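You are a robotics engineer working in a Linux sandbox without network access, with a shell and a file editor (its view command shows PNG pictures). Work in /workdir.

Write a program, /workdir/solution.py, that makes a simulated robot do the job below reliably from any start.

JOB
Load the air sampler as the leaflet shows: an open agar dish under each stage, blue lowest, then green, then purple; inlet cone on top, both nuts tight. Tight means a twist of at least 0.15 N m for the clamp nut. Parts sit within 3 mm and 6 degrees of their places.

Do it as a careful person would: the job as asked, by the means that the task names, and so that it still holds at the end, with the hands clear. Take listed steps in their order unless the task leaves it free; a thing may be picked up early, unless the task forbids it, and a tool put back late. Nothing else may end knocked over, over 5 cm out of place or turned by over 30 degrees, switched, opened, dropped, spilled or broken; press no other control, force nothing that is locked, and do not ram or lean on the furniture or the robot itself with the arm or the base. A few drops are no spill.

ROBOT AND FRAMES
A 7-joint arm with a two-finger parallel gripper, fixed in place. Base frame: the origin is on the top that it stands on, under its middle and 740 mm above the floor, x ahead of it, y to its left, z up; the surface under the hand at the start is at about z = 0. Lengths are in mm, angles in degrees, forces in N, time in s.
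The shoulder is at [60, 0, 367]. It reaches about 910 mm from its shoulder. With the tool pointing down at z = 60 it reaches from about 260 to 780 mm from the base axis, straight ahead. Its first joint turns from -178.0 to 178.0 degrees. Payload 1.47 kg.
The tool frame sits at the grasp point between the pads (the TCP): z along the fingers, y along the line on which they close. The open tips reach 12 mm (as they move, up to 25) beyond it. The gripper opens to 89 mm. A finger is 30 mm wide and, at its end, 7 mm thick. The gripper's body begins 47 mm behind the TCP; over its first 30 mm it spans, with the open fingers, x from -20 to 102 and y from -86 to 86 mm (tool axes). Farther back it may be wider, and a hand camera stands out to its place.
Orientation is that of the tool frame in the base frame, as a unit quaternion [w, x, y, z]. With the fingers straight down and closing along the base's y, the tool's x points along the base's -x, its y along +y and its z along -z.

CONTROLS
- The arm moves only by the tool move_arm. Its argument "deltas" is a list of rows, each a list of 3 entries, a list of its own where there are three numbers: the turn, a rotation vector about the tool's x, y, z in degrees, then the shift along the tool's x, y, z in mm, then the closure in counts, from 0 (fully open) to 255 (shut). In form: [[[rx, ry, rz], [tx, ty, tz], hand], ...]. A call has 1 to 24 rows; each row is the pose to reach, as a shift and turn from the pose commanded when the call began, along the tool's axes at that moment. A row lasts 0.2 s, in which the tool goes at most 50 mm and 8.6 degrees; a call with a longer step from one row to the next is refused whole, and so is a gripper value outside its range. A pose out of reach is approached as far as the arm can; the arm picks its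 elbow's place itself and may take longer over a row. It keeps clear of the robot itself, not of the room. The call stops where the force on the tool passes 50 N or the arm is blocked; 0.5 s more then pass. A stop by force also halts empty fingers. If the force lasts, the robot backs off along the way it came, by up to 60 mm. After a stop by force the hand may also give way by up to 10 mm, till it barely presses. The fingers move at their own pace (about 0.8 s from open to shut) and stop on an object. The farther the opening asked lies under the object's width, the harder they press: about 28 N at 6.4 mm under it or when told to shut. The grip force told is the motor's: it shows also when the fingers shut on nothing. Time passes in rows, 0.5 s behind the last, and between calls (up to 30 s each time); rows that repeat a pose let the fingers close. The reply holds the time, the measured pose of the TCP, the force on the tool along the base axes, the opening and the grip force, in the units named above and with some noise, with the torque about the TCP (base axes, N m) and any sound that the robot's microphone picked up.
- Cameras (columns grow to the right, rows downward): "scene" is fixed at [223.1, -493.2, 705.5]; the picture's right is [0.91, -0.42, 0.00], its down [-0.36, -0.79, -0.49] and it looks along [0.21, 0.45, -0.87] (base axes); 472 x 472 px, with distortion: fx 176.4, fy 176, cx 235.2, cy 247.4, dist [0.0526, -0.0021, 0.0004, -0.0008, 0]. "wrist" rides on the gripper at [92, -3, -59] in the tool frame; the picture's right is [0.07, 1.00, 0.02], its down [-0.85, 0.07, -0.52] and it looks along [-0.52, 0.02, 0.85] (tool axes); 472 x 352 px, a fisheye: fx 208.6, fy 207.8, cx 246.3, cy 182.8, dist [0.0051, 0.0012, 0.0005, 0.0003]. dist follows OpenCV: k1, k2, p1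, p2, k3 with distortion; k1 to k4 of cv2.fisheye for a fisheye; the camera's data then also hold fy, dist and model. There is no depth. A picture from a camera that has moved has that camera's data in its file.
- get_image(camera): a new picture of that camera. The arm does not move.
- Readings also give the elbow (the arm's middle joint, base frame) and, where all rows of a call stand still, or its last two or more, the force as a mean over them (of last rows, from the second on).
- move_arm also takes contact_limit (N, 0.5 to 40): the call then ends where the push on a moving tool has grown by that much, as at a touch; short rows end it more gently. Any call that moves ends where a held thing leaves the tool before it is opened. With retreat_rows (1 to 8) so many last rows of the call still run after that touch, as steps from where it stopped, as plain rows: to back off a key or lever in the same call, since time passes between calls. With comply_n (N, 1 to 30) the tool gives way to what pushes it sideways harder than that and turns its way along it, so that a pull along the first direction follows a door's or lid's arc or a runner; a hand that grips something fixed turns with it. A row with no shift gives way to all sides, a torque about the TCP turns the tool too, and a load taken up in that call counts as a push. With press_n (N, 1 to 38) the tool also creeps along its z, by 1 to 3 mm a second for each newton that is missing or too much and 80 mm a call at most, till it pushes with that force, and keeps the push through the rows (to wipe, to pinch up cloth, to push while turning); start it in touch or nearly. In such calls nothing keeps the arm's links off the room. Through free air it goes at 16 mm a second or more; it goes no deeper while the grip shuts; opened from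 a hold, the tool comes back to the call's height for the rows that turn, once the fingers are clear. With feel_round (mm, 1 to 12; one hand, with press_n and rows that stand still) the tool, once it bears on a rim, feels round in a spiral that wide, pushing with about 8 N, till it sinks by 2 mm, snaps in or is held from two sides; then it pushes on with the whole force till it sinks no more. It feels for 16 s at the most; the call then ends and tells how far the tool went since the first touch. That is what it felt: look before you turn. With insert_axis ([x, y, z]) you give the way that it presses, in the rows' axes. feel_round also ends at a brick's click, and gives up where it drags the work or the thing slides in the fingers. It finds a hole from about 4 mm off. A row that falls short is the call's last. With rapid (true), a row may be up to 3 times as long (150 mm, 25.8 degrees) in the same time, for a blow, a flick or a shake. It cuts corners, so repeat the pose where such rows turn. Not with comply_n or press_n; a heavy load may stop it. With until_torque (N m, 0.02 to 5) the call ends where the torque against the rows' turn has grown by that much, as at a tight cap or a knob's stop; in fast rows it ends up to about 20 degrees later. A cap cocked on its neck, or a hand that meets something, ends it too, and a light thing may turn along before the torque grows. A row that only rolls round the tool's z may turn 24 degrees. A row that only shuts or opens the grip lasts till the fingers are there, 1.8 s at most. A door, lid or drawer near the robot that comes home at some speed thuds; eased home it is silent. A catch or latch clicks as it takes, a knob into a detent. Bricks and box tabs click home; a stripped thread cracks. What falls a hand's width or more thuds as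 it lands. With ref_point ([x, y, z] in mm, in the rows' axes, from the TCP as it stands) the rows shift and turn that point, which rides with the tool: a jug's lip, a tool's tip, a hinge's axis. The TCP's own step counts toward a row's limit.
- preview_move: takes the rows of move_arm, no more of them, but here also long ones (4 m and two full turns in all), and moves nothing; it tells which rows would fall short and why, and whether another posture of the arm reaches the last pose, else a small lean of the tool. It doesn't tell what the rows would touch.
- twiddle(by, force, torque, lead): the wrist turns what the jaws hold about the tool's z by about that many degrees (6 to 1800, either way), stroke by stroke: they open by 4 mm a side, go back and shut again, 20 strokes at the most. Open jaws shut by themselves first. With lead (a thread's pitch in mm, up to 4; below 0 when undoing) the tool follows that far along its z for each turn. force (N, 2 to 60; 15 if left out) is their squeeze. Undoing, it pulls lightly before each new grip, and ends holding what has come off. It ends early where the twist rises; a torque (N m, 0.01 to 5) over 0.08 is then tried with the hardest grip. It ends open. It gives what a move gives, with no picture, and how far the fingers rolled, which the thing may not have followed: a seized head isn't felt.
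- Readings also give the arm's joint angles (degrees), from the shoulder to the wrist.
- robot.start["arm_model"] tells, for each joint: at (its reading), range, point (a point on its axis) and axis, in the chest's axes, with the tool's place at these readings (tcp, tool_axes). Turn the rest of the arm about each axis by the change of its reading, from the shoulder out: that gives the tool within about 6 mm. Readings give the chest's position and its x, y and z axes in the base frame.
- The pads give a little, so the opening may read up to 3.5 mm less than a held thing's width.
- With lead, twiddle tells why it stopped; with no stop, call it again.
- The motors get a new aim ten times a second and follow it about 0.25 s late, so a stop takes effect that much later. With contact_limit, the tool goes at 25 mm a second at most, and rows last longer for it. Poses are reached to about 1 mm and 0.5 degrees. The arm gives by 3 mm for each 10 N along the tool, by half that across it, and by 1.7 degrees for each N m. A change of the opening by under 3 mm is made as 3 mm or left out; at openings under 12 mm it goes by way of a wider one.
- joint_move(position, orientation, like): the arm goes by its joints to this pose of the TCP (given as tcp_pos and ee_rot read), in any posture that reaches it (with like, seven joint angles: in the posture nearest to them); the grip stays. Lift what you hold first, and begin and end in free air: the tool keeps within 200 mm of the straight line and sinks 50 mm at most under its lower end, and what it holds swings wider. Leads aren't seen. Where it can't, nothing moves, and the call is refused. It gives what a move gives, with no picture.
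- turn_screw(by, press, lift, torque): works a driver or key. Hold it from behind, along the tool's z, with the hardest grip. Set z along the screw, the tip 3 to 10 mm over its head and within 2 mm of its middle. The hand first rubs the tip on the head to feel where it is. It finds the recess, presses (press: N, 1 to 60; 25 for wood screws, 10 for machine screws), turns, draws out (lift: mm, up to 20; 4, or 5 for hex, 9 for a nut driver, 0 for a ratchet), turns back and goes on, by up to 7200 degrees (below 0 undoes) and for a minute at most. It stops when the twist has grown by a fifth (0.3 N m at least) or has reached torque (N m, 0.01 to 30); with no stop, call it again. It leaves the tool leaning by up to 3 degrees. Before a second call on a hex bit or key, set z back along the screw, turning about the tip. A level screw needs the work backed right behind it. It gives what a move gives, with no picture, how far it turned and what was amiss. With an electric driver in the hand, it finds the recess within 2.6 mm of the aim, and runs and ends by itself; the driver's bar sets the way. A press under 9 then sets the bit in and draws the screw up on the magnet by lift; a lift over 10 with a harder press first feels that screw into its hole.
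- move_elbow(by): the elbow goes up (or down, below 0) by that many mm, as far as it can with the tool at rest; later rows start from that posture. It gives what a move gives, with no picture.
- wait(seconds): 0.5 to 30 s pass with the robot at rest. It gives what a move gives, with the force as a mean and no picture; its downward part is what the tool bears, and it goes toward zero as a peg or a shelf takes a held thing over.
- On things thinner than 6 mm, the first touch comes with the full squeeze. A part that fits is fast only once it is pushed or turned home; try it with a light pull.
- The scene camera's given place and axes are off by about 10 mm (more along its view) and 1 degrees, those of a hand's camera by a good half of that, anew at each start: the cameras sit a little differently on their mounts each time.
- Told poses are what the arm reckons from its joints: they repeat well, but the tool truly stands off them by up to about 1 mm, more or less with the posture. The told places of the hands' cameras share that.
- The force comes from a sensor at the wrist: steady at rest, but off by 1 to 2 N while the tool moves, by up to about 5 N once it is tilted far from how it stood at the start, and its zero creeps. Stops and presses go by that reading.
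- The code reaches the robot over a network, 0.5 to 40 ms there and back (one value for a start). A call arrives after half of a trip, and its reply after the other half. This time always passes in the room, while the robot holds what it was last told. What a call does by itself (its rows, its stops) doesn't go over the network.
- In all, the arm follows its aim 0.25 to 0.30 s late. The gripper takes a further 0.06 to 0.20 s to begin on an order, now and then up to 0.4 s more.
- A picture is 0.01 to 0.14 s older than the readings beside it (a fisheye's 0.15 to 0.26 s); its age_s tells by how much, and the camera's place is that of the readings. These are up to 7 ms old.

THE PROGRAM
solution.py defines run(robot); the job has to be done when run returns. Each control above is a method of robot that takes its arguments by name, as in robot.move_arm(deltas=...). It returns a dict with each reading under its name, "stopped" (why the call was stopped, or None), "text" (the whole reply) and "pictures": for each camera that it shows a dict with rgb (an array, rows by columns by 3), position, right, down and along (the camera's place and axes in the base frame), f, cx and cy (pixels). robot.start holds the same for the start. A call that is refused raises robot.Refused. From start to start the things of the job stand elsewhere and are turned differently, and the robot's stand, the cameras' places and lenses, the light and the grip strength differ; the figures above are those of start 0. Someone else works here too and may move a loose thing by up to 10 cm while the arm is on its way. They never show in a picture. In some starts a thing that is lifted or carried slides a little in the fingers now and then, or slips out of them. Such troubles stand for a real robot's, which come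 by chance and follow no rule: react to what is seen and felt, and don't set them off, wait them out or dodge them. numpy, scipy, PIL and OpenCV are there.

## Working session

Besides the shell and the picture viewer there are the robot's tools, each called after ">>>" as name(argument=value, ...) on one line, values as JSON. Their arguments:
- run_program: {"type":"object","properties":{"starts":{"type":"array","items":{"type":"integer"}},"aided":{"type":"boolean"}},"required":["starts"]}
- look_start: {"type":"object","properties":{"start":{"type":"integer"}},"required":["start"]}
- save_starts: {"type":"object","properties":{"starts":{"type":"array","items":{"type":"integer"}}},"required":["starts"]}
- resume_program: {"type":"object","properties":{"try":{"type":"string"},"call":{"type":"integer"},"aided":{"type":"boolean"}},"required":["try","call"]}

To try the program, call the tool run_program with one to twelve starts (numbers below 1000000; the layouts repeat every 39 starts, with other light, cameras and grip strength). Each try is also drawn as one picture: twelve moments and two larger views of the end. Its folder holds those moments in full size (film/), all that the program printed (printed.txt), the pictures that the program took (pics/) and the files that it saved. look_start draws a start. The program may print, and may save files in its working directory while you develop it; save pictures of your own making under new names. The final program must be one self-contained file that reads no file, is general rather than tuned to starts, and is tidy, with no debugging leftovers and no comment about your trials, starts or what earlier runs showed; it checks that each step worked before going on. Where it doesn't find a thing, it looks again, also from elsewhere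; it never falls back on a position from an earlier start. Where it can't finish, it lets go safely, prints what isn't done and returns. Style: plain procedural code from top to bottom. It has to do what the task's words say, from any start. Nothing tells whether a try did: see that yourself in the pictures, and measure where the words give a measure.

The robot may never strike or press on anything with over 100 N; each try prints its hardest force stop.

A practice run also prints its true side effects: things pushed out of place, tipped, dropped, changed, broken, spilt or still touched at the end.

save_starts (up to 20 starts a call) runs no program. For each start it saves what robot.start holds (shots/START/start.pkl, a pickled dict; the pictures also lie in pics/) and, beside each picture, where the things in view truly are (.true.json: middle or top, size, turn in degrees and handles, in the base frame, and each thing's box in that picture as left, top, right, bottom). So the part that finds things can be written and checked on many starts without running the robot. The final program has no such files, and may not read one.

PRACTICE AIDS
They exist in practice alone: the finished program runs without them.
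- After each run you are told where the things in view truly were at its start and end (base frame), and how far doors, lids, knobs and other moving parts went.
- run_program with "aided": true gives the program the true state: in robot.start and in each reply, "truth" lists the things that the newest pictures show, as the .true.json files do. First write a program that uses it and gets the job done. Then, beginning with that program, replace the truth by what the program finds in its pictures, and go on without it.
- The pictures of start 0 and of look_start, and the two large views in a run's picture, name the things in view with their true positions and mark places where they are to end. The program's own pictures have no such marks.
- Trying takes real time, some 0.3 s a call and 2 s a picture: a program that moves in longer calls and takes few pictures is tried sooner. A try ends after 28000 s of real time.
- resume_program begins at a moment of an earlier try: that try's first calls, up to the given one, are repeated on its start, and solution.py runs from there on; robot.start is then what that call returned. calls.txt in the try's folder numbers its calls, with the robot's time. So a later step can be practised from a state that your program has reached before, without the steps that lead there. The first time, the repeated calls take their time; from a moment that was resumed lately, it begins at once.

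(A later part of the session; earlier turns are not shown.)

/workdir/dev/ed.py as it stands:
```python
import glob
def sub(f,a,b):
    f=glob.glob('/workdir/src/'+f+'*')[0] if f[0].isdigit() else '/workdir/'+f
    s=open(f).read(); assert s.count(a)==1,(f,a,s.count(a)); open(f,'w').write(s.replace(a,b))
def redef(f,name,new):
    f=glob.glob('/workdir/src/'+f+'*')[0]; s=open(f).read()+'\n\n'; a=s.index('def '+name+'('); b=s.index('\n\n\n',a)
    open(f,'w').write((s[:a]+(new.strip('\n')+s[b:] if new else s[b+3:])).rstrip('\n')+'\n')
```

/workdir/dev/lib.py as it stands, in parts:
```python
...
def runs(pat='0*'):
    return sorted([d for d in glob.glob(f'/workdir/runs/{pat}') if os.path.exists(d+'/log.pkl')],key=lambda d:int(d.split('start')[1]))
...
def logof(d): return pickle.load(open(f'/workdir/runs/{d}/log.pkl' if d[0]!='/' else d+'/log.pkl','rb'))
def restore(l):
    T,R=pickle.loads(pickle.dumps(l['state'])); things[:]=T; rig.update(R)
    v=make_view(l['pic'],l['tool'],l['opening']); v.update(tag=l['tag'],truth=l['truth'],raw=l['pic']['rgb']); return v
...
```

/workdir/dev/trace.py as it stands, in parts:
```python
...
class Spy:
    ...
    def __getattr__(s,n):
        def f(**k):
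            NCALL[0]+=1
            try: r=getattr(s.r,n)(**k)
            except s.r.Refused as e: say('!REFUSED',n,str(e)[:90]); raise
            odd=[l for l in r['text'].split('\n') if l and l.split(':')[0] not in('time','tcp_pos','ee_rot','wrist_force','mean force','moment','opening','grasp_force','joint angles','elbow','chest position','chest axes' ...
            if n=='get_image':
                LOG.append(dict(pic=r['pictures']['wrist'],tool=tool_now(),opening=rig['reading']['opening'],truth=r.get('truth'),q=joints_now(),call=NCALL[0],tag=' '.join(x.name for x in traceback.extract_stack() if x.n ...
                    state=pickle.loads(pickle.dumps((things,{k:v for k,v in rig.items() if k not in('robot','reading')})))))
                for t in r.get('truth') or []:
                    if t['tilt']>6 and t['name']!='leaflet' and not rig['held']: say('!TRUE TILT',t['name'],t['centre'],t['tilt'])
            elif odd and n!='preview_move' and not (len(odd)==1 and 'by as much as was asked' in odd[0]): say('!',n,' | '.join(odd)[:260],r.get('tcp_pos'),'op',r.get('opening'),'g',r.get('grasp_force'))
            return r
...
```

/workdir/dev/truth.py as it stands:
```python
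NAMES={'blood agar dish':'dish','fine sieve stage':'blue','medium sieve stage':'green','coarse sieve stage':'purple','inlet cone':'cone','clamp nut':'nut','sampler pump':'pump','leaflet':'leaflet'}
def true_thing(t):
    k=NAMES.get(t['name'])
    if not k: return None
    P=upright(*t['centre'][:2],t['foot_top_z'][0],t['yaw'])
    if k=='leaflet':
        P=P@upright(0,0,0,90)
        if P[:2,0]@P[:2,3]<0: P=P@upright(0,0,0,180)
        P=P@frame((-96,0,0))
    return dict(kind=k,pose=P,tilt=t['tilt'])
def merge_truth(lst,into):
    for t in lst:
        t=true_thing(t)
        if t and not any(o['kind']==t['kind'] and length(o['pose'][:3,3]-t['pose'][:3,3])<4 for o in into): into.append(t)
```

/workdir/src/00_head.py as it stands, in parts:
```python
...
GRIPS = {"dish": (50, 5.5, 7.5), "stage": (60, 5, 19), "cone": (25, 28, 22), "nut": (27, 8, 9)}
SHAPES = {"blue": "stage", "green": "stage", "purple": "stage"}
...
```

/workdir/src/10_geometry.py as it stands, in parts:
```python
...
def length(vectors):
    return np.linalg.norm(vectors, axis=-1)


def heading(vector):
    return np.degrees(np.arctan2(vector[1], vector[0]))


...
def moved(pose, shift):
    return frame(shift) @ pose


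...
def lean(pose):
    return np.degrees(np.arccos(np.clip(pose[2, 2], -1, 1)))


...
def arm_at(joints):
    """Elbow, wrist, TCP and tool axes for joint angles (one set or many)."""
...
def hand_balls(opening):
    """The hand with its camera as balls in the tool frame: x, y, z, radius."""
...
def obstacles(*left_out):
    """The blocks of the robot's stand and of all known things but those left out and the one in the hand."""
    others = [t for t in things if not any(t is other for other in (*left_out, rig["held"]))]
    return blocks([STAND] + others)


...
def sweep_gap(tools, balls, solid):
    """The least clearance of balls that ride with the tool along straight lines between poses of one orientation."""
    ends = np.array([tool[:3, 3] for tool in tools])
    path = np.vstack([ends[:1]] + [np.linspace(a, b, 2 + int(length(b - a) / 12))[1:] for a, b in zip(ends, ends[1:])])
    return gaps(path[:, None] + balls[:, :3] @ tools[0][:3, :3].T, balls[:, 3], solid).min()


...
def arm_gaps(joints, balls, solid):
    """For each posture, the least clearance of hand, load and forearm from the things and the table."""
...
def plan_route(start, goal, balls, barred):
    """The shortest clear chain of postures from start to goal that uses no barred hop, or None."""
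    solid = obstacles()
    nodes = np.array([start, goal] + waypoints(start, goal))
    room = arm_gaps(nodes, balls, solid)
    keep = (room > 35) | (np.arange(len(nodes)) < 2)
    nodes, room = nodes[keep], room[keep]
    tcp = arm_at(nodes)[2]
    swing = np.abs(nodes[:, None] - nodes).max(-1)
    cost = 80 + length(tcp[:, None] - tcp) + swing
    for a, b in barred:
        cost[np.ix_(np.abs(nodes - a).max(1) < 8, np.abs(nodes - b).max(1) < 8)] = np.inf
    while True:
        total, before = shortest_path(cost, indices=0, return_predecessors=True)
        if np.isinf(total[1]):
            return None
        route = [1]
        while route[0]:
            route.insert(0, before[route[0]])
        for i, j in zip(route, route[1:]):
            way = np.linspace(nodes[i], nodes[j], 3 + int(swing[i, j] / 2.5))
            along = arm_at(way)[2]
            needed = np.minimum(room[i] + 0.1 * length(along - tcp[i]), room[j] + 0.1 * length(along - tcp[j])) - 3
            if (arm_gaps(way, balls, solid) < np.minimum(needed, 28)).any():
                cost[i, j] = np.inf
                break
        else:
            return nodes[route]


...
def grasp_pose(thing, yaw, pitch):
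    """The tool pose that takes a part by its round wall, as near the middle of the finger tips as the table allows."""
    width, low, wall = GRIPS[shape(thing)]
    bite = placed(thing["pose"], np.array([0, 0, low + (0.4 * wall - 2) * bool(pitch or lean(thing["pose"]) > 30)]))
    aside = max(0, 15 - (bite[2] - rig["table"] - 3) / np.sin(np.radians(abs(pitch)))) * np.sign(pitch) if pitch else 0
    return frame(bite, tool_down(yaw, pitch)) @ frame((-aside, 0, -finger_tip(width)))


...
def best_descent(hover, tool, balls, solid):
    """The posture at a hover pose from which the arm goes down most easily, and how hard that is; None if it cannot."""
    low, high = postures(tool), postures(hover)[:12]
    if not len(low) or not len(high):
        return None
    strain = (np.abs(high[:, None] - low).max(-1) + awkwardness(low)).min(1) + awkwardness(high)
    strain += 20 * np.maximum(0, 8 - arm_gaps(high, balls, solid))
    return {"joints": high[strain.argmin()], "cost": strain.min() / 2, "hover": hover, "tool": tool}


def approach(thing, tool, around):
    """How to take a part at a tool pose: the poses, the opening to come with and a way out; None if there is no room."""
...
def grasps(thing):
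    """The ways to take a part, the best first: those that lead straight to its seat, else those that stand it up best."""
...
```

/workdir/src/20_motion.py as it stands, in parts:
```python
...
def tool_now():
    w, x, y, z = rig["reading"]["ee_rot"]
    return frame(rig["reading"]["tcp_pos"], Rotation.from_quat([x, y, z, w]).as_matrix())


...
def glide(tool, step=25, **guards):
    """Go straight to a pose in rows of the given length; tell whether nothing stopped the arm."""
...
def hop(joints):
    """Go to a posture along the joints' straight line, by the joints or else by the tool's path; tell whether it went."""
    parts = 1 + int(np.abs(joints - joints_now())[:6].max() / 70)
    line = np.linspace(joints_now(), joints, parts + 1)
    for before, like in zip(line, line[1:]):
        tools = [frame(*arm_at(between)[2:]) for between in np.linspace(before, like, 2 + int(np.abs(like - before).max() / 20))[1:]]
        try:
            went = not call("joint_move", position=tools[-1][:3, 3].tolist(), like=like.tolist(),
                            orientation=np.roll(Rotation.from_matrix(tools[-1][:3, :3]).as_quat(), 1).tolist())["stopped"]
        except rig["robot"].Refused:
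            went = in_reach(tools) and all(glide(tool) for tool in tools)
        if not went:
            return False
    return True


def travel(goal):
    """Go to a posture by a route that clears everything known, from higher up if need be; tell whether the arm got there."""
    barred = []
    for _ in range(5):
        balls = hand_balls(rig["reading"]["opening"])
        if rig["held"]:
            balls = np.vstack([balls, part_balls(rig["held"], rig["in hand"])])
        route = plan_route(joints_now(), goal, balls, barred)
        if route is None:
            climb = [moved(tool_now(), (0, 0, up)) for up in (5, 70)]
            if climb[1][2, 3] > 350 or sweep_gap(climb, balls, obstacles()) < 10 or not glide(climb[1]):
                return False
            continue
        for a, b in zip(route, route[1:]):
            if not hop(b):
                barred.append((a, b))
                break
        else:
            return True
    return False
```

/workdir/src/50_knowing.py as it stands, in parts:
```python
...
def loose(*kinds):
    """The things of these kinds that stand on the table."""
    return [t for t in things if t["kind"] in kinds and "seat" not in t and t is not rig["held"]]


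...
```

```bash
cd /workdir/dev && grep -n "!" ../runs/023_start26/trace.txt | grep -v "TRUE TILT" | cut -c1-330; for s in 33 20; do echo $s; grep -n "!" ../runs/023_start$s/trace.txt | grep -v "TRUE TILT" | cut -c1-200; done
```

```text
18:  77  120.7   ! move_arm out of reach, approached as far as the arm can: row 1 (row 1: the arm is stretched; short by 17.0 mm and 0.0 degrees) [177.9, 564.3, 30.6] op 42.8 g 0.1
113: 203  289.5   ! move_arm out of reach, approached as far as the arm can: row 3 (row 3: the arm is stretched; short by 9.0 mm and 0.0 degrees) [226.0, 571.6, 70.0] op 42.8 g 0.1
126: 220  315.4     !REFUSED joint_move it found no way there; nothing moved
127: 224  319.1     ! move_arm stops so far: 1, the hardest at 57 N | stopped in row 4: the force on the tool passed its limit at 57 N (the readings are from after the stop); the commanded pose is now the measured one [55.8, 461.8, 23.9] op 32.0 g 0.1
128: 225  320.9     ! joint_move stops so far: 1, the hardest at 57 N [73.4, 467.8, 260.5] op 36.0 g 0.0
129: 226  322.4     !REFUSED joint_move it found no way there; nothing moved
130: 228  322.4     ! move_arm stops so far: 1, the hardest at 57 N [20.0, 454.1, 108.8] op 36.0 g 0.0
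131: 229  324.5     ! move_arm stops so far: 1, the hardest at 57 N [35.2, 423.1, 18.0] op 46.0 g 14.9
132: 230  326.0     !REFUSED joint_move it found no way there; nothing moved
133: 232  326.0     ! move_arm stops so far: 2, the hardest at 57 N | stopped in row 3: the force on the tool passed its limit at 53 N (the readings are from after the stop); the commanded pose is now the measured one [47.5, 415.8, -2.9] op 64.8 g 6.3
134: 233  327.8     ! joint_move stops so far: 2, the hardest at 57 N | stopped: the held thing left the tool; the commanded pose is now the measured one [47.2, 408.7, 16.2] op 41.2 g 2.5
135: 234  329.0     ! joint_move stops so far: 2, the hardest at 57 N | stopped: the held thing left the tool; the commanded pose is now the measured one [51.5, 401.9, 25.3] op 36.8 g 0.5
136: 235  330.3     ! joint_move stops so far: 2, the hardest at 57 N [100.4, 286.7, 139.9] op 35.6 g 0.0
137: 236  332.8     !REFUSED joint_move it found no way there; nothing moved
138: 238  332.8     ! move_arm stops so far: 2, the hardest at 57 N [72.9, 297.3, 91.6] op 35.6 g 0.0
139: 239  334.0     ! move_arm stops so far: 2, the hardest at 57 N [71.9, 297.0, 38.8] op 35.6 g 0.1
140: 240  335.1     ! move_arm stops so far: 3, the hardest at 57 N | stopped in row 2: the force on the tool passed its limit at 50 N (the readings are from after the stop); the commanded pose is now the measured one [78.7, 298.4, 26.3] op 35.6 g 0.0
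144: 241  336.1   ! move_arm stops so far: 3, the hardest at 57 N [78.7, 298.3, 26.3] op 35.6 g 0.1
145: 242  337.6     ! joint_move stops so far: 3, the hardest at 57 N [99.4, 391.5, 140.6] op 35.6 g 0.1
146: 243  339.0     !REFUSED joint_move it found no way there; nothing moved
147: 245  339.0     ! move_arm stops so far: 3, the hardest at 57 N [71.6, 374.2, 43.8] op 35.6 g 0.1
148: 246  340.6     ! move_arm stops so far: 4, the hardest at 80 N | stopped in row 3: the force on the tool passed its limit at 80 N (the readings are from after the stop); the commanded pose is now the measured one [72.6, 378.0, 22.6] op 36.4 g 0.0
149: 247  342.1     ! joint_move stops so far: 4, the hardest at 80 N [72.6, 376.3, 140.1] op 35.6 g 0.1
150: 248  343.5     !REFUSED joint_move it found no way there; nothing moved
151: 250  343.5     ! move_arm stops so far: 4, the hardest at 80 N [49.4, 361.3, 45.4] op 35.6 g 0.1
152: 251  344.9     ! move_arm stops so far: 5, the hardest at 80 N | stopped in row 4: the force on the tool passed its limit at 68 N (the readings are from after the stop); the commanded pose is now the measured one [56.0, 363.0, 22.4] op 32.4 g 0.1
153: 252  346.7     ! joint_move stops so far: 5, the hardest at 80 N [78.5, 289.2, 139.7] op 35.6 g 0.1
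154: 253  348.4     !REFUSED joint_move it found no way there; nothing moved
155: 255  348.4     ! move_arm stops so far: 5, the hardest at 80 N [55.9, 296.2, 91.1] op 35.6 g 0.0
156: 256  349.7     ! move_arm stops so far: 5, the hardest at 80 N [59.9, 299.0, 40.0] op 35.6 g 0.1
157: 257  350.8     ! move_arm stops so far: 6, the hardest at 80 N | stopped in row 3: the force on the tool passed its limit at 69 N (the readings are from after the stop); the commanded pose is now the measured one [70.3, 308.4, 20.8] op 38.8 g 0.0
158: 258  352.4     ! joint_move stops so far: 6, the hardest at 80 N [70.5, 308.4, 140.1] op 36.0 g 0.0
159: 259  353.9     !REFUSED joint_move it found no way there; nothing moved
160: 261  353.9     ! move_arm stops so far: 6, the hardest at 80 N [45.9, 312.0, 87.8] op 36.0 g 0.0
161: 262  355.1     ! move_arm stops so far: 6, the hardest at 80 N [49.8, 307.6, 32.1] op 36.0 g 0.0
162: 263  356.3     ! move_arm stops so far: 7, the hardest at 80 N | stopped in row 3: the force on the tool passed its limit at 50 N (the readings are from after the stop); the commanded pose is now the measured one [55.9, 316.7, 21.8] op 36.8 g 0.4
163: 264  357.4     ! joint_move stops so far: 7, the hardest at 80 N [55.9, 317.2, 139.9] op 36.0 g 0.0
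164: 265  358.8     !REFUSED joint_move it found no way there; nothing moved
165: 267  358.8     ! move_arm stops so far: 7, the hardest at 80 N [36.8, 318.5, 86.5] op 36.0 g 0.1
166: 268  360.1     ! move_arm stops so far: 7, the hardest at 80 N [45.2, 316.9, 33.6] op 36.0 g 0.1
167: 269  361.2     ! move_arm stops so far: 8, the hardest at 80 N | stopped in row 3: the force on the tool passed its limit at 69 N (the readings are from after the stop); the commanded pose is now the measured one [59.2, 321.3, 14.5] op 48.8 g 6.2
172: 270  362.8     ! move_arm stops so far: 8, the hardest at 80 N [52.8, 326.5, 20.8] op 88.8 g 0.0
173: 271  365.4       ! joint_move stops so far: 8, the hardest at 80 N [183.6, 525.9, 220.4] op 88.8 g 0.2
174: 272  368.2     ! wait stops so far: 8, the hardest at 80 N [183.8, 525.8, 220.1] op 88.8 g 0.0
179: 274  369.3       ! joint_move stops so far: 8, the hardest at 80 N [197.9, 553.0, 79.3] op 88.8 g 0.0
180: 275  372.6     ! wait stops so far: 8, the hardest at 80 N [197.8, 553.0, 80.1] op 88.8 g 0.0
182: 277  373.7       ! joint_move stops so far: 8, the hardest at 80 N [197.8, 553.0, 79.7] op 88.8 g 0.0
183: 278  376.7     ! wait stops so far: 8, the hardest at 80 N [197.9, 553.0, 79.6] op 88.8 g 0.1
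185: 280  377.7       ! joint_move stops so far: 8, the hardest at 80 N [197.7, 552.7, 79.9] op 88.8 g 0.1
186: 281  380.7     ! wait stops so far: 8, the hardest at 80 N [197.9, 552.8, 79.9] op 88.8 g 0.0
192: 283  381.8     ! move_arm stops so far: 8, the hardest at 80 N [197.9, 552.8, 79.9] op 43.2 g 0.0
193: 284  386.2       ! joint_move stops so far: 8, the hardest at 80 N [193.0, 538.0, 112.0] op 43.2 g 0.0
194: 285  388.4     ! wait stops so far: 8, the hardest at 80 N [193.1, 538.1, 111.9] op 43.2 g 0.0
197: 288  389.4       ! move_arm stops so far: 8, the hardest at 80 N [192.9, 538.8, 96.3] op 43.2 g 0.2
198: 289  390.3       ! move_arm stops so far: 8, the hardest at 80 N [192.7, 537.7, 57.9] op 43.2 g 0.0
199: 290  392.5       ! wait stops so far: 8, the hardest at 80 N [192.7, 537.6, 58.0] op 43.2 g 0.0
202: 292  393.5       ! move_arm stops so far: 8, the hardest at 80 N [193.1, 539.0, 41.9] op 43.2 g 0.0
203: 293  395.0       ! move_arm stops so far: 8, the hardest at 80 N [193.0, 538.0, 37.1] op 43.2 g 0.2
204: 294  396.1       ! move_arm stops so far: 8, the hardest at 80 N [193.0, 537.9, 37.1] op 24.8 g 17.7
205: 295  397.7       ! move_arm stops so far: 8, the hardest at 80 N [193.0, 538.2, 111.3] op 24.8 g 18.0
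208: 296  399.2   ! wait stops so far: 8, the hardest at 80 N [192.9, 538.5, 111.1] op 24.8 g 18.0
211: 298  400.3         ! joint_move stops so far: 8, the hardest at 80 N [151.6, 569.7, 71.3] op 24.8 g 17.4
212: 299  402.8         ! joint_move stops so far: 8, the hardest at 80 N [177.3, 525.1, 97.4] op 24.8 g 17.7
214: 301  404.4     ! wait stops so far: 8, the hardest at 80 N [177.3, 525.4, 97.5] op 24.8 g 17.8
218: 303  405.5       ! move_arm stops so far: 8, the hardest at 80 N [177.8, 525.0, 35.4] op 24.8 g 17.6
220: 304  409.4       ! move_arm stops so far: 8, the hardest at 80 N | stopped in row 8: the force on the tool changed by as much as was asked; the commanded pose now lies on the row's line, as far along as the tool got [177.5, 524.8, 27.7] op 24.8 g 17.9
222: 305  411.4     ! move_arm stops so far: 8, the hardest at 80 N [177.5, 524.8, 27.7] op 43.2 g 0.1
223: 306  412.8     ! move_arm stops so far: 8, the hardest at 80 N [148.6, 476.4, 78.3] op 43.2 g 0.0
226: 307  414.1     ! move_arm stops so far: 8, the hardest at 80 N [149.1, 476.8, 78.0] op 88.4 g 0.1
227: 308  415.7       ! joint_move stops so far: 8, the hardest at 80 N [108.9, 543.8, 124.4] op 88.4 g 0.1
228: 309  417.7       ! joint_move stops so far: 8, the hardest at 80 N [149.0, 476.3, 259.8] op 88.4 g 0.0
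229: 310  419.5       ! joint_move stops so far: 8, the hardest at 80 N [181.8, 526.2, 219.9] op 88.4 g 0.1
230: 311  420.7     ! wait stops so far: 8, the hardest at 80 N [181.5, 526.0, 220.1] op 88.4 g 0.0
235: 313  421.7       ! joint_move stops so far: 8, the hardest at 80 N [190.5, 554.4, 80.0] op 88.4 g 0.1
236: 314  424.8     ! wait stops so far: 8, the hardest at 80 N [190.8, 554.7, 80.3] op 88.4 g 0.1
238: 316  425.8       ! joint_move stops so far: 8, the hardest at 80 N [191.0, 554.4, 79.6] op 88.4 g 0.1
239: 317  428.8     ! wait stops so far: 8, the hardest at 80 N [191.0, 554.5, 79.7] op 88.4 g 0.0
241: 319  429.8       ! joint_move stops so far: 8, the hardest at 80 N [191.1, 555.0, 79.7] op 88.4 g 0.1
242: 320  432.8     ! wait stops so far: 8, the hardest at 80 N [190.9, 554.9, 79.8] op 88.4 g 0.1
248: 322  433.9     ! move_arm stops so far: 8, the hardest at 80 N [190.9, 554.9, 79.8] op 42.8 g 0.1
249: 323  437.9       ! joint_move stops so far: 8, the hardest at 80 N [187.3, 541.9, 110.7] op 42.8 g 0.1
250: 324  440.6     ! wait stops so far: 8, the hardest at 80 N [187.6, 541.9, 110.8] op 42.8 g 0.0
255: 327  441.6       ! move_arm stops so far: 8, the hardest at 80 N [187.8, 542.6, 96.8] op 42.8 g 0.0
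256: 328  442.5       ! move_arm stops so far: 8, the hardest at 80 N [187.7, 541.2, 56.6] op 42.8 g 0.0
257: 329  444.7       ! wait stops so far: 8, the hardest at 80 N [187.7, 541.1, 56.3] op 42.8 g 0.2
260: 331  445.7       ! move_arm stops so far: 8, the hardest at 80 N [188.3, 542.4, 42.2] op 42.8 g 0.0
261: 332  447.2       ! move_arm stops so far: 8, the hardest at 80 N [188.4, 541.7, 36.4] op 42.8 g 0.0
262: 333  448.3       ! move_arm stops so far: 8, the hardest at 80 N [188.5, 541.8, 36.6] op 25.2 g 17.6
263: 334  449.9       ! move_arm stops so far: 8, the hardest at 80 N [188.0, 541.7, 111.5] op 25.2 g 18.0
266: 335  451.4   ! wait stops so far: 8, the hardest at 80 N [188.0, 542.1, 111.6] op 25.2 g 17.6
269: 337  452.5         ! joint_move stops so far: 8, the hardest at 80 N [147.4, 568.5, 73.8] op 25.2 g 18.5
270: 338  454.9         ! joint_move stops so far: 8, the hardest at 80 N [174.5, 520.2, 95.7] op 25.2 g 17.7
272: 340  456.4     ! wait stops so far: 8, the hardest at 80 N [174.7, 520.2, 95.7] op 25.2 g 18.2
277: 342  457.5       ! move_arm stops so far: 8, the hardest at 80 N [175.5, 521.1, 33.9] op 25.2 g 18.2
279: 343  461.3       ! move_arm stops so far: 8, the hardest at 80 N | stopped in row 7: the force on the tool changed by as much as was asked; the commanded pose now lies on the row's line, as far along as the tool got [175.2, 520.9, 26.9] op 25.2 g 18.4
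281: 344  463.2     ! move_arm stops so far: 8, the hardest at 80 N [175.2, 520.9, 26.9] op 43.2 g 0.0
282: 345  464.8     ! move_arm stops so far: 8, the hardest at 80 N [148.8, 474.8, 80.8] op 43.2 g 0.1
286: 346  466.1     ! move_arm stops so far: 8, the hardest at 80 N [149.0, 475.3, 80.7] op 43.2 g 0.0
287: 347  468.0       ! joint_move stops so far: 8, the hardest at 80 N [125.5, 540.9, 74.2] op 43.2 g 0.0
288: 348  469.7       ! joint_move stops so far: 8, the hardest at 80 N [174.7, 521.2, 140.0] op 43.2 g 0.0
289: 349  471.3       ! joint_move stops so far: 8, the hardest at 80 N [184.0, 535.3, 105.8] op 43.2 g 0.0
290: 350  472.3     ! wait stops so far: 8, the hardest at 80 N [183.9, 535.6, 106.2] op 43.2 g 0.2
294: 353  473.4       ! move_arm stops so far: 8, the hardest at 80 N [184.6, 537.0, 91.5] op 43.2 g 0.0
295: 354  474.3       ! move_arm stops so far: 8, the hardest at 80 N [184.5, 535.5, 52.0] op 43.2 g 0.1
296: 355  476.4       ! wait stops so far: 8, the hardest at 80 N [184.3, 535.2, 51.9] op 43.2 g 0.1
298: 357  477.5       ! move_arm stops so far: 8, the hardest at 80 N [184.3, 535.5, 36.9] op 43.2 g 0.0
299: 358  478.9       ! move_arm stops so far: 8, the hardest at 80 N [184.1, 537.2, 32.3] op 43.2 g 0.0
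300: 359  480.1       ! move_arm stops so far: 8, the hardest at 80 N [184.1, 537.2, 32.4] op 26.8 g 17.9
301: 360  482.1       ! move_arm stops so far: 8, the hardest at 80 N [185.0, 535.7, 106.1] op 26.8 g 18.2
304: 361  483.7   ! wait stops so far: 8, the hardest at 80 N [185.0, 536.1, 106.0] op 26.8 g 18.1
308: 363  484.7         ! joint_move stops so far: 8, the hardest at 80 N [182.6, 536.3, 101.2] op 26.8 g 18.3
310: 365  486.5     ! wait stops so far: 8, the hardest at 80 N [183.4, 536.2, 101.3] op 26.8 g 18.2
314: 367  487.6       ! move_arm stops so far: 8, the hardest at 80 N [183.3, 536.9, 39.9] op 26.8 g 18.1
316: 368  491.5       ! move_arm stops so far: 8, the hardest at 80 N | stopped in row 7: the force on the tool changed by as much as was asked; the commanded pose now lies on the row's line, as far along as the tool got [183.4, 537.2, 32.2] op 26.8 g 18.1
318: 369  493.5     ! move_arm stops so far: 8, the hardest at 80 N [183.5, 537.0, 32.2] op 43.2 g 0.0
319: 370  495.0     ! move_arm stops so far: 8, the hardest at 80 N [183.7, 536.3, 107.2] op 43.2 g 0.1
323: 371  496.4   ! move_arm stops so far: 8, the hardest at 80 N [183.5, 537.1, 107.4] op 76.0 g 0.0
324: 372  498.1     ! joint_move stops so far: 8, the hardest at 80 N [249.9, 218.7, 259.8] op 76.0 g 0.1
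325: 373  500.4     ! joint_move stops so far: 8, the hardest at 80 N [325.8, 48.0, 177.7] op 76.0 g 0.1
326: 374  502.1     ! joint_move stops so far: 8, the hardest at 80 N [282.3, -74.6, 101.5] op 76.0 g 0.1
327: 375  503.8     ! joint_move stops so far: 8, the hardest at 80 N [245.0, -131.2, 62.3] op 76.0 g 0.0
328: 376  505.5   ! wait stops so far: 8, the hardest at 80 N [244.9, -131.0, 62.2] op 76.0 g 0.1
330: 379  506.5     ! move_arm stops so far: 8, the hardest at 80 N [244.0, -118.1, 54.3] op 76.0 g 0.0
331: 380  507.4     ! move_arm stops so far: 8, the hardest at 80 N [242.9, -93.1, 40.6] op 76.0 g 0.0
332: 381  509.3     ! wait stops so far: 8, the hardest at 80 N [243.0, -93.2, 40.5] op 76.0 g 0.1
334: 383  510.4     ! move_arm stops so far: 8, the hardest at 80 N [241.0, -71.3, 28.3] op 76.0 g 0.1
335: 384  512.5     ! move_arm stops so far: 8, the hardest at 80 N [240.4, -67.1, 25.0] op 76.0 g 0.1
336: 385  513.6     ! move_arm stops so far: 8, the hardest at 80 N [240.4, -67.1, 25.0] op 58.8 g 18.3
< truncated lines 129-188 >
...161.9, 39.8] op 76.0 g 0.0
461: 466  645.7       ! move_arm stops so far: 8, the hardest at 80 N [328.3, 158.8, 27.9] op 76.0 g 0.1
462: 467  647.9       ! move_arm stops so far: 8, the hardest at 80 N [324.0, 157.0, 25.6] op 76.0 g 0.1
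463: 468  649.0       ! move_arm stops so far: 8, the hardest at 80 N [324.1, 157.0, 25.3] op 59.2 g 18.1
464: 469  650.6       ! move_arm stops so far: 8, the hardest at 80 N [322.4, 156.7, 99.9] op 59.2 g 17.4
467: 470  652.3   ! wait stops so far: 8, the hardest at 80 N [322.6, 156.8, 99.9] op 59.2 g 18.0
470: 472  653.4         !REFUSED joint_move it found no way there; nothing moved
471: 474  653.4         ! move_arm stops so far: 8, the hardest at 80 N [322.1, 155.8, 103.2] op 59.2 g 18.7
472: 475  657.6         ! move_arm stops so far: 8, the hardest at 80 N [319.8, 155.7, 104.8] op 59.2 g 17.9
473: 476  658.9         ! move_arm stops so far: 8, the hardest at 80 N [320.1, 155.9, 108.7] op 59.2 g 18.1
474: 477  660.3         ! move_arm stops so far: 8, the hardest at 80 N [317.7, 154.7, 111.2] op 59.2 g 17.5
475: 478  661.6         ! move_arm stops so far: 8, the hardest at 80 N [318.1, 155.0, 114.8] op 59.2 g 18.4
476: 479  663.0         ! move_arm stops so far: 8, the hardest at 80 N [316.6, 155.9, 119.1] op 59.2 g 18.4
477: 480  664.3         ! move_arm stops so far: 8, the hardest at 80 N [317.3, 156.3, 123.2] op 59.2 g 18.2
478: 481  665.7         ! move_arm stops so far: 8, the hardest at 80 N [316.2, 157.0, 126.4] op 59.2 g 18.3
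479: 482  667.0         ! move_arm stops so far: 8, the hardest at 80 N [315.1, 156.8, 131.3] op 59.2 g 17.9
481: 484  668.4     ! wait stops so far: 8, the hardest at 80 N [315.0, 156.8, 131.3] op 59.2 g 18.5
483: 486  669.5       ! move_arm stops so far: 8, the hardest at 80 N [315.5, 157.7, 68.4] op 59.2 g 18.2
485: 487  675.1       ! move_arm stops so far: 8, the hardest at 80 N | stopped in row 8: the force on the tool changed by as much as was asked; the commanded pose now lies on the row's line, as far along as the tool got [315.8, 158.0, 61.2] op 58.8 g 17.6
487: 488  677.2     ! move_arm stops so far: 8, the hardest at 80 N [315.8, 157.9, 61.2] op 76.4 g 0.0
488: 489  678.8     ! move_arm stops so far: 8, the hardest at 80 N [374.7, 179.4, 101.7] op 76.4 g 0.1
491: 490  679.9     ! move_arm stops so far: 8, the hardest at 80 N [374.9, 179.4, 101.7] op 88.8 g 0.1
492: 491  681.3       ! joint_move stops so far: 8, the hardest at 80 N [354.8, 177.9, 181.2] op 88.8 g 0.1
493: 492  682.8       ! joint_move stops so far: 8, the hardest at 80 N [314.0, 159.3, 220.2] op 88.8 g 0.0
494: 493  684.3     ! wait stops so far: 8, the hardest at 80 N [314.0, 159.2, 219.9] op 88.8 g 0.0
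500: 495  685.3       ! joint_move stops so far: 8, the hardest at 80 N [350.8, 155.2, 80.0] op 88.8 g 0.1
501: 496  689.3     ! wait stops so far: 8, the hardest at 80 N [351.0, 155.2, 80.2] op 88.8 g 0.0
502: 498  690.3       ! joint_move stops so far: 8, the hardest at 80 N [351.3, 155.5, 79.7] op 88.8 g 0.1
503: 499  693.3     ! wait stops so far: 8, the hardest at 80 N [351.3, 155.5, 79.7] op 88.8 g 0.0
504: 501  694.4       ! joint_move stops so far: 8, the hardest at 80 N [351.1, 155.4, 79.5] op 88.8 g 0.1
505: 502  697.4     ! wait stops so far: 8, the hardest at 80 N [351.1, 155.5, 79.5] op 88.8 g 0.1
510: 504  698.4     ! move_arm stops so far: 8, the hardest at 80 N [351.1, 155.5, 79.5] op 76.0 g 0.0
511: 505  701.3       ! joint_move stops so far: 8, the hardest at 80 N [353.3, 155.5, 101.0] op 76.0 g 0.0
512: 506  703.1     ! wait stops so far: 8, the hardest at 80 N [353.3, 155.6, 100.9] op 76.0 g 0.1
514: 509  704.2       ! move_arm stops so far: 8, the hardest at 80 N [353.6, 156.4, 86.1] op 76.0 g 0.0
515: 510  705.1       ! move_arm stops so far: 8, the hardest at 80 N [352.2, 156.4, 56.7] op 76.0 g 0.1
516: 511  706.9       ! wait stops so far: 8, the hardest at 80 N [352.0, 156.2, 56.8] op 76.0 g 0.1
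518: 513  707.9       ! move_arm stops so far: 8, the hardest at 80 N [352.8, 155.5, 31.3] op 76.0 g 0.0
519: 514  710.1       ! move_arm stops so far: 8, the hardest at 80 N [353.3, 155.8, 27.1] op 76.0 g 0.2
520: 515  711.3       ! move_arm stops so far: 8, the hardest at 80 N [353.4, 155.6, 27.0] op 60.0 g 18.2
521: 516  712.8       ! move_arm stops so far: 8, the hardest at 80 N [352.7, 155.5, 101.5] op 60.0 g 18.5
524: 517  714.4   ! wait stops so far: 8, the hardest at 80 N [352.8, 155.6, 101.1] op 60.0 g 18.1
528: 519  715.4         ! joint_move stops so far: 8, the hardest at 80 N [306.6, 154.9, 96.0] op 60.0 g 18.5
530: 521  720.3     ! wait stops so far: 8, the hardest at 80 N [306.9, 154.6, 95.8] op 60.0 g 18.3
534: 523  721.4       ! move_arm stops so far: 8, the hardest at 80 N [306.6, 155.4, 33.3] op 60.0 g 18.0
536: 524  727.5       ! move_arm stops so far: 8, the hardest at 80 N | stopped in row 7: the force on the tool changed by as much as was asked; the commanded pose now lies on the row's line, as far along as the tool got [306.6, 155.3, 25.7] op 60.0 g 17.9
538: 525  729.5     ! move_arm stops so far: 8, the hardest at 80 N [306.6, 155.3, 25.7] op 76.4 g 0.0
539: 526  731.2     ! move_arm stops so far: 8, the hardest at 80 N [309.2, 158.3, 101.2] op 76.4 g 0.1
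543: 527  732.6   ! move_arm stops so far: 8, the hardest at 80 N [309.4, 158.2, 100.9] op 76.4 g 0.1
544: 528  733.8     ! joint_move stops so far: 8, the hardest at 80 N [110.7, 355.7, 140.3] op 76.4 g 0.0
545: 529  738.0     ! joint_move stops so far: 8, the hardest at 80 N [111.6, 356.4, 62.0] op 76.4 g 0.1
546: 530  739.9   ! wait stops so far: 8, the hardest at 80 N [111.5, 356.1, 61.9] op 76.4 g 0.2
548: 533  741.0     ! move_arm stops so far: 8, the hardest at 80 N [116.8, 344.3, 54.8] op 76.4 g 0.0
549: 534  741.9     ! move_arm stops so far: 8, the hardest at 80 N [126.1, 320.2, 40.3] op 76.4 g 0.0
550: 535  743.7     ! wait stops so far: 8, the hardest at 80 N [125.9, 320.8, 40.6] op 76.4 g 0.1
552: 537  744.7     ! move_arm stops so far: 8, the hardest at 80 N [133.3, 300.6, 28.2] op 76.4 g 0.1
553: 538  746.9     ! move_arm stops so far: 8, the hardest at 80 N [135.5, 297.0, 25.6] op 76.4 g 0.1
554: 539  748.0     ! move_arm stops so far: 8, the hardest at 80 N [135.5, 298.3, 25.8] op 58.8 g 17.9
555: 540  750.1     ! move_arm stops so far: 8, the hardest at 80 N [136.6, 294.1, 99.6] op 58.8 g 18.1
558: 541  751.6 ! wait stops so far: 8, the hardest at 80 N [136.3, 294.9, 99.4] op 58.8 g 17.7
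561: 543  752.7       ! joint_move stops so far: 8, the hardest at 80 N [100.0, 330.0, 140.2] op 58.8 g 18.2
562: 544  759.2       ! joint_move stops so far: 8, the hardest at 80 N [86.6, 341.4, 131.4] op 58.8 g 18.1
564: 546  761.5   ! wait stops so far: 8, the hardest at 80 N [86.7, 341.1, 131.4] op 58.8 g 17.5
566: 548  762.5     ! move_arm stops so far: 8, the hardest at 80 N [86.5, 340.7, 69.3] op 58.8 g 17.7
568: 549  767.5     ! move_arm stops so far: 8, the hardest at 80 N | stopped in row 7: the force on the tool changed by as much as was asked; the commanded pose now lies on the row's line, as far along as the tool got [87.0, 341.1, 62.0] op 58.8 g 18.2
570: 550  769.5   ! move_arm stops so far: 8, the hardest at 80 N [86.9, 341.1, 62.0] op 76.4 g 0.0
571: 551  771.0   ! move_arm stops so far: 8, the hardest at 80 N [96.9, 402.4, 103.1] op 76.4 g 0.1
574: 552  772.4   ! move_arm stops so far: 8, the hardest at 80 N [97.7, 402.4, 103.9] op 88.8 g 0.0
575: 553  773.9     ! joint_move stops so far: 8, the hardest at 80 N [91.3, 373.9, 193.8] op 88.8 g 0.1
576: 554  775.5     ! joint_move stops so far: 8, the hardest at 80 N [81.3, 299.1, 219.8] op 88.8 g 0.0
577: 555  777.0   ! wait stops so far: 8, the hardest at 80 N [81.6, 299.4, 219.9] op 88.8 g 0.1
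582: 557  778.1     ! joint_move stops so far: 8, the hardest at 80 N [81.1, 359.6, 80.2] op 88.8 g 0.1
583: 558  781.7   ! wait stops so far: 8, the hardest at 80 N [81.1, 359.2, 80.1] op 88.8 g 0.0
585: 560  782.8     ! joint_move stops so far: 8, the hardest at 80 N [80.7, 359.5, 79.7] op 88.8 g 0.0
586: 561  785.8   ! wait stops so far: 8, the hardest at 80 N [80.8, 359.5, 79.7] op 88.8 g 0.1
588: 563  786.9     ! joint_move stops so far: 8, the hardest at 80 N [80.7, 359.7, 79.7] op 88.8 g 0.1
589: 564  789.9   ! wait stops so far: 8, the hardest at 80 N [80.7, 359.7, 79.7] op 88.8 g 0.1
596: 566  790.9     ! move_arm stops so far: 8, the hardest at 80 N [80.8, 359.6, 79.5] op 76.0 g 0.0
597: 567  796.4       ! joint_move stops so far: 8, the hardest at 80 N [58.8, 416.0, 70.9] op 76.0 g 0.0
598: 568  798.2       ! joint_move stops so far: 8, the hardest at 80 N [48.5, 430.9, 122.0] op 76.0 g 0.1
599: 569  799.9       ! joint_move stops so far: 8, the hardest at 80 N [48.7, 431.4, 62.2] op 76.0 g 0.2
600: 570  800.8     ! wait stops so far: 8, the hardest at 80 N [48.8, 431.2, 62.4] op 76.0 g 0.1
604: 573  801.8       ! move_arm stops so far: 8, the hardest at 80 N [53.4, 419.1, 54.7] op 76.0 g 0.1
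605: 574  802.8       ! move_arm stops so far: 8, the hardest at 80 N [63.0, 396.9, 39.9] op 76.0 g 0.1
606: 575  804.5       ! wait stops so far: 8, the hardest at 80 N [62.9, 396.9, 40.0] op 76.0 g 0.1
609: 577  805.6       ! move_arm stops so far: 8, the hardest at 80 N [72.3, 377.5, 28.1] op 76.0 g 0.0
610: 578  807.8       ! move_arm stops so far: 8, the hardest at 80 N [73.6, 371.4, 25.1] op 76.0 g 0.0
611: 579  809.1       ! move_arm stops so far: 8, the hardest at 80 N [73.3, 371.9, 25.3] op 60.0 g 18.1
612: 580  810.7       ! move_arm stops so far: 8, the hardest at 80 N [74.1, 371.5, 100.6] op 60.0 g 17.8
615: 581  812.2   ! wait stops so far: 8, the hardest at 80 N [74.0, 371.8, 100.2] op 60.0 g 18.1
618: 583  813.2         ! joint_move stops so far: 8, the hardest at 80 N [72.1, 367.7, 108.6] op 60.0 g 18.3
619: 584  817.5         ! joint_move stops so far: 8, the hardest at 80 N [79.0, 345.5, 139.9] op 60.0 g 18.4
620: 585  819.3         ! joint_move stops so far: 8, the hardest at 80 N [83.3, 318.7, 131.2] op 60.0 g 18.7
622: 587  822.0     ! wait stops so far: 8, the hardest at 80 N [83.3, 318.9, 131.4] op 60.0 g 18.2
624: 589  823.1       ! move_arm stops so far: 8, the hardest at 80 N [83.0, 319.8, 69.9] op 60.0 g 18.1
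626: 590  828.1       ! move_arm stops so far: 8, the hardest at 80 N | stopped in row 8: the force on the tool changed by as much as was asked; the commanded pose now lies on the row's line, as far along as the tool got [82.9, 319.3, 61.9] op 60.0 g 18.3
628: 591  830.2     ! move_arm stops so far: 8, the hardest at 80 N [82.9, 319.3, 61.9] op 75.6 g 0.0
629: 592  831.8     ! move_arm stops so far: 8, the hardest at 80 N [93.8, 382.2, 101.0] op 75.6 g 0.0
632: 593  833.1     ! move_arm stops so far: 8, the hardest at 80 N [93.9, 382.2, 101.0] op 88.4 g 0.0
633: 594  834.7       ! joint_move stops so far: 8, the hardest at 80 N [89.8, 361.1, 188.4] op 88.4 g 0.0
634: 595  836.4       ! joint_move stops so far: 8, the hardest at 80 N [80.8, 298.9, 220.4] op 88.4 g 0.2
635: 596  837.9     ! wait stops so far: 8, the hardest at 80 N [80.8, 299.2, 220.4] op 88.4 g 0.1
639: 598  839.0       ! joint_move stops so far: 8, the hardest at 80 N [94.5, 358.0, 79.4] op 88.4 g 0.0
640: 599  842.6     ! wait stops so far: 8, the hardest at 80 N [94.6, 358.0, 79.7] op 88.4 g 0.2
641: 601  843.7       ! joint_move stops so far: 8, the hardest at 80 N [94.3, 358.0, 79.5] op 88.4 g 0.1
642: 602  846.7     ! wait stops so far: 8, the hardest at 80 N [94.4, 358.1, 79.5] op 88.4 g 0.1
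643: 604  847.7       ! joint_move stops so far: 8, the hardest at 80 N [94.4, 357.6, 140.2] op 88.4 g 0.1
644: 605  849.7       ! joint_move stops so far: 8, the hardest at 80 N [93.9, 358.8, 79.3] op 88.4 g 0.1
645: 606  851.5     ! wait stops so far: 8, the hardest at 80 N [93.8, 358.7, 80.4] op 88.4 g 0.1
650: 608  852.6     ! move_arm stops so far: 8, the hardest at 80 N [93.7, 358.7, 80.3] op 75.6 g 0.1
651: 609  855.3       ! joint_move stops so far: 8, the hardest at 80 N [94.5, 357.1, 140.4] op 75.6 g 0.1
652: 610  857.7       ! joint_move stops so far: 8, the hardest at 80 N [93.8, 355.9, 98.9] op 75.6 g 0.0
653: 611  860.0     ! wait stops so far: 8, the hardest at 80 N [93.8, 355.8, 99.0] op 75.6 g 0.2
655: 614  861.0       ! move_arm stops so far: 8, the hardest at 80 N [94.1, 355.9, 84.1] op 75.6 g 0.1
656: 615  862.0       ! move_arm stops so far: 8, the hardest at 80 N [93.6, 355.8, 55.4] op 75.6 g 0.0
657: 616  863.7       ! wait stops so far: 8, the hardest at 80 N [93.7, 355.8, 55.6] op 75.6 g 0.1
659: 618  864.8       ! move_arm stops so far: 8, the hardest at 80 N [94.4, 355.9, 30.7] op 75.6 g 0.1
660: 619  866.9       ! move_arm stops so far: 8, the hardest at 80 N [94.2, 356.0, 23.7] op 75.6 g 0.1
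661: 620  868.3       ! move_arm stops so far: 8, the hardest at 80 N [94.2, 356.1, 23.9] op 60.0 g 18.2
662: 621  869.8       ! move_arm stops so far: 8, the hardest at 80 N [93.2, 355.3, 98.7] op 60.0 g 18.1
665: 622  871.6   ! wait stops so far: 8, the hardest at 80 N [93.2, 355.2, 99.3] op 60.0 g 18.4
669: 624  872.6         ! joint_move stops so far: 8, the hardest at 80 N [81.4, 309.7, 93.9] op 60.0 g 18.6
671: 626  877.4     ! wait stops so far: 8, the hardest at 80 N [81.4, 309.6, 93.5] op 60.0 g 17.8
673: 628  878.5       ! move_arm stops so far: 8, the hardest at 80 N [81.5, 308.9, 31.5] op 60.0 g 18.0
675: 629  884.0       ! move_arm stops so far: 8, the hardest at 80 N | stopped in row 7: the force on the tool changed by as much as was asked; the commanded pose now lies on the row's line, as far along as the tool got [81.7, 309.2, 23.5] op 60.0 g 17.7
677: 630  885.9     ! move_arm stops so far: 8, the hardest at 80 N [81.7, 309.2, 23.4] op 76.4 g 0.0
678: 631  887.4     ! move_arm stops so far: 8, the hardest at 80 N [80.9, 309.0, 98.9] op 76.4 g 0.1
33
15:  71  101.3       !REFUSED joint_move it found no way there; nothing moved
81: 177  243.3       !REFUSED joint_move it found no way there; nothing moved
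86: 193  262.3   ! move_arm out of reach, approached as far as the arm can: row 3 (row 3: the arm is stretched; short by 10.0 mm and 0.0 degrees) [298.3, 497.8, 64.8] op 42.4 g 0.1
217: 386  550.6         !REFUSED joint_move it found no way there; nothing moved
20
14:  69  105.9       !REFUSED joint_move it found no way there; nothing moved
46: 115  165.3         !REFUSED joint_move it found no way there; nothing moved
79: 172  236.8       !REFUSED joint_move it found no way there; nothing moved
108: 219  297.2       !REFUSED joint_move it found no way there; nothing moved
109: 230  310.9       !REFUSED joint_move it found no way there; nothing moved
144: 278  377.9         !REFUSED joint_move it found no way there; nothing moved
225: 411  563.2         !REFUSED joint_move it found no way there; nothing moved
266: 487  669.7       !REFUSED joint_move it found no way there; nothing moved
295: 535  740.0         !REFUSED joint_move it found no way there; nothing moved
```

```bash
cd /workdir/dev && python3 - <<'E'
from ed import *
sub('dev/trace.py',"""not in('time',""","""not in('stops so far','time',""")
E
cat > p4.py <<'E'
from lib import *
L=logof('023_start26'); n=max(i for i,l in enumerate(L) if l['call']<219); restore(L[n]); q=L[n]['q']; print(n,L[n]['call'],q)
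t=min(loose('nut'),key=lambda t:length(t['pose'][:2,3]-(192,538)))
ws=[w for w in (approach(t,grasp_pose(t,heading(t['pose'][:3,0])+a,-60),obstacles(t)) for a in range(0,360,10)) if w and abs(w['tool'][:3,1]@t['pose'][:3,2])<.1]
for w in ws:
    print('goal',w['joints'].round(),w['hover'][:3,3].round(),w['opening'],round(w['cost']))
    r=plan_route(q,w['joints'],hand_balls(w['opening']),[])
    if r is not None:
        for j in r: print('  ',j.round(),arm_at(j)[2].round(),arm_gaps(j[None],hand_balls(36),obstacles()).round())
E
python3 p4.py; awk '$1>=204 && $1<=224' ../runs/023_start26/trace.txt | grep -v "recognise(dish\|recognise(purple\|recognise(blue\|TRUE\|recognise(cone" | cut -c1-170; grep "travel(" ../runs/023_start26/trace.txt | cut -c1-100
```

```text
46 217 [ 76.2  40.   -0.2 103.9   0.2  35.9 109.6]
goal [105.  71.  -5.  62. -43.  88. 140.] [116. 568.  64.] 43 101
   [ 76.  40.  -0. 104.   0.  36. 110.] [198. 553.  80.] [40.]
   [ 78.  33.  -0. 104.   0.  43. 108.] [178. 558. 140.] [92.]
   [105.  71.  -5.  62. -43.  88. 140.] [116. 568.  64.] [29.]
goal [105.  62.  -1.  80. -53.  79. 144.] [113. 554.  64.] 43 131
   [ 76.  40.  -0. 104.   0.  36. 110.] [198. 553.  80.] [40.]
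   [ 78.  32.   0. 105.  -0.  43. 106.] [176. 554. 140.] [93.]
   [105.  62.  -1.  80. -53.  79. 144.] [113. 554.  64.] [30.]
goal [104.  54.   1.  94. -63.  72. 148.] [112. 540.  64.] 43 148
   [ 76.  40.  -0. 104.   0.  36. 110.] [198. 553.  80.] [40.]
   [ 77.  32.   1. 106.  -1.  42. 104.] [176. 551. 140.] [93.]
   [104.  54.   1.  94. -63.  72. 148.] [112. 540.  64.] [30.]
goal [102.  49.   3. 106. -75.  67. 152.] [113. 525.  64.] 43 146
   [ 76.  40.  -0. 104.   0.  36. 110.] [198. 553.  80.] [40.]
   [ 97.  40.   9. 110. -75.  71. 148.] [113. 525. 124.] [88.]
   [102.  49.   3. 106. -75.  67. 152.] [113. 525.  64.] [29.]
goal [163.  78. -58. 123.   2.  18. 106.] [117. 512.  64.] 43 407
   [ 76.  40.  -0. 104.   0.  36. 110.] [198. 553.  80.] [40.]
   [86. 10. -5. 99.  1. 71. 74.] [136. 523. 360.] [127.]
   [163.  78. -58. 123.   2.  18. 106.] [117. 512.  64.] [-16.]
goal [166.  79. -59. 133.  -3.   2. 108.] [123. 499.  64.] 43 678
   [ 76.  40.  -0. 104.   0.  36. 110.] [198. 553.  80.] [40.]
   [ 83.  16.  -4. 108.   1.  56.  80.] [159. 527. 260.] [123.]
   [166.  79. -59. 133.  -3.   2. 108.] [123. 499.  64.] [-44.]
goal [167.  83. -58. 140.  -1. -15. 104.] [132. 487.  64.] 36 894
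   [ 76.  40.  -0. 104.   0.  36. 110.] [198. 553.  80.] [40.]
   [ 79.  19.  -2. 104.   1.  57.  92.] [180. 537. 260.] [123.]
   [167.  83. -58. 140.  -1. -15. 104.] [132. 487.  64.] [-66.]
goal [163.  85. -54. 145.   9. -34.  92.] [142. 477.  64.] 36 849
   [ 76.  40.  -0. 104.   0.  36. 110.] [198. 553.  80.] [40.]
   [ 77. -10.  -0. 165.  -0.  25.  90.] [125. 283. 140.] [43.]
   [163.  85. -54. 145.   9. -34.  92.] [142. 477.  64.] [-60.]
 208  296.7   recognise(nut@[184.6 536.3  -1.7] y127.7 l0.0, view43) -> True [194.4 540.9  -1.7] y0.7 l0.0 like0.46 ERR[2.4 2.9 5.3] yaw0.0 tilt90
 217  309.0   see_how_it_lies(nut@[194.4 540.9  -1.7] y0.7 l0.0, [3]) -> 0.68 [185.4 532.3  11.8] y130.5 l90.0 ERR[-6.6 -5.7 18.8] yaw0.0 tilt90
 217  309.0 find_again -> None 
 217  309.0 pick(nut@[185.4 532.3  11.8] y130.5 l90.0)
 220  315.4     !REFUSED joint_move it found no way there; nothing moved
 224  319.1     ! move_arm stops so far: 1, the hardest at 57 N | stopped in row 4: the force on the tool passed its limit at 57 N (the readings are from after the stop);
 240  336.1   travel([165.2  79.9 -49.3 137.9  36.3 -15.3  70. ]) -> False 
 269  362.8   travel([165.2  79.9 -49.3 137.9  36.3 -15.3  70. ]) -> False 
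 417  568.2     travel([ -99.2   68.8   44.8  168.8   -0.6   -1.7 -130. ]) -> False 
 418  571.0     travel([-104.9   76.5   39.   174.4    2.5  -15.8 -138. ]) -> False 
 419  573.6     travel([ -93.3   64.5   49.3  161.8    0.3   11.  -128. ]) -> False 
```

```bash
cd /workdir/dev && python3 - <<'E'
from ed import *
sub('10','''            along = arm_at(way)[2]
            needed = np.minimum(room[i] + 0.1 * length(along - tcp[i]), room[j] + 0.1 * length(along - tcp[j])) - 3
            if (arm_gaps(way, balls, solid) < np.minimum(needed, 28)).any():
''','''            gone, left = length(arm_at(way)[2] - tcp[[i, j], None])
            needed = np.minimum(room[i] + 0.1 * gone, room[j] + 0.1 * left) - 3
            if (arm_gaps(way, balls, solid) < np.clip(needed, np.minimum(room[i] + gone - 3, 0), 28)).any():
''')
sub('10','''    if not len(low) or not len(high):
''','''    low, high = low[arm_gaps(low, balls[:0], solid) > 0], high[arm_gaps(high, balls, solid) > 0]
    if not len(low) or not len(high):
''')
sub('20','all(glide(tool) for tool in tools)','all(glide(tool, contact_limit=15) for tool in tools)')
sub('20','''            climb = [moved(tool_now(), (0, 0, up)) for up in (5, 70)]
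            if climb[1][2, 3] > 350 or sweep_gap(climb, balls, obstacles()) < 10 or not glide(climb[1]):
                return False
            continue
''','''            here, above = tool_now(), moved(tool_now(), (0, 0, 70))
            clear = sweep_gap([here, above], balls, obstacles()) > min(sweep_gap([here], balls, obstacles()), 12) - 2
            if clear and above[2, 3] < 350 and glide(above, contact_limit=10):
                continue
            return False
''')
E
cat > p5.py <<'E'
from lib import *
import lib
# grasp availability on every layout from saved truth
from collections import Counter
C=Counter()
for d in runs('01[4578]*'):
    L=logof(d); i=next((i for i,l in enumerate(L) if 'load' in l['tag']),None)
    if i is None: continue
    restore(L[i]); out=[]
    for t in loose(*GRIPS,*SHAPES):
        t0=time.time(); w=grasps(t)
        if not w or not w[0]['direct']: out.append(f"{t['kind']}:{len(w)}/{round(w[0]['cost']) if w else 0}/{180-round(lean(w[0]['tool'])) if w else ''}")
    print(d.split('start')[1],*out,end=' | ')
E
python3 p5.py
```

```text
0 blue:48/247/35 | 1 purple:18/271/35 | 2 green:44/289/0 | 3 | 4 purple:45/227/35 | 5 blue:57/242/35 purple:51/220/35 | 6 nut:9/249/35 | 6 nut:9/249/35 | 7 purple:24/238/20 | 7 purple:24/239/20 | 8 | 9 | 10 green:10/300/60 | 10 green:10/300/60 | 11 blue:26/234/35 green:49/214/20 | 12 nut:36/223/35 | 13 | 14 green:50/214/20 | 15 blue:47/214/35 | 15 blue:47/214/35 | 16 | 17 blue:40/254/35 | 18 purple:46/279/35 nut:78/196/20 | 19 purple:42/218/35 | 20 blue:40/263/35 green:32/287/0 | 21 blue:43/217/35 | 21 blue:43/217/35 | 22 green:49/276/20 | 23 | 24 green:38/266/20 | 25 green:28/257/35 | 25 green:28/256/35 | 26 green:74/257/35 | 27 blue:48/224/35 | 28 purple:42/283/35 | 29 | 30 blue:42/276/35 purple:19/284/50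 | 31 nut:35/228/35 | 32 purple:53/254/35 | 33 | 34 | 
```

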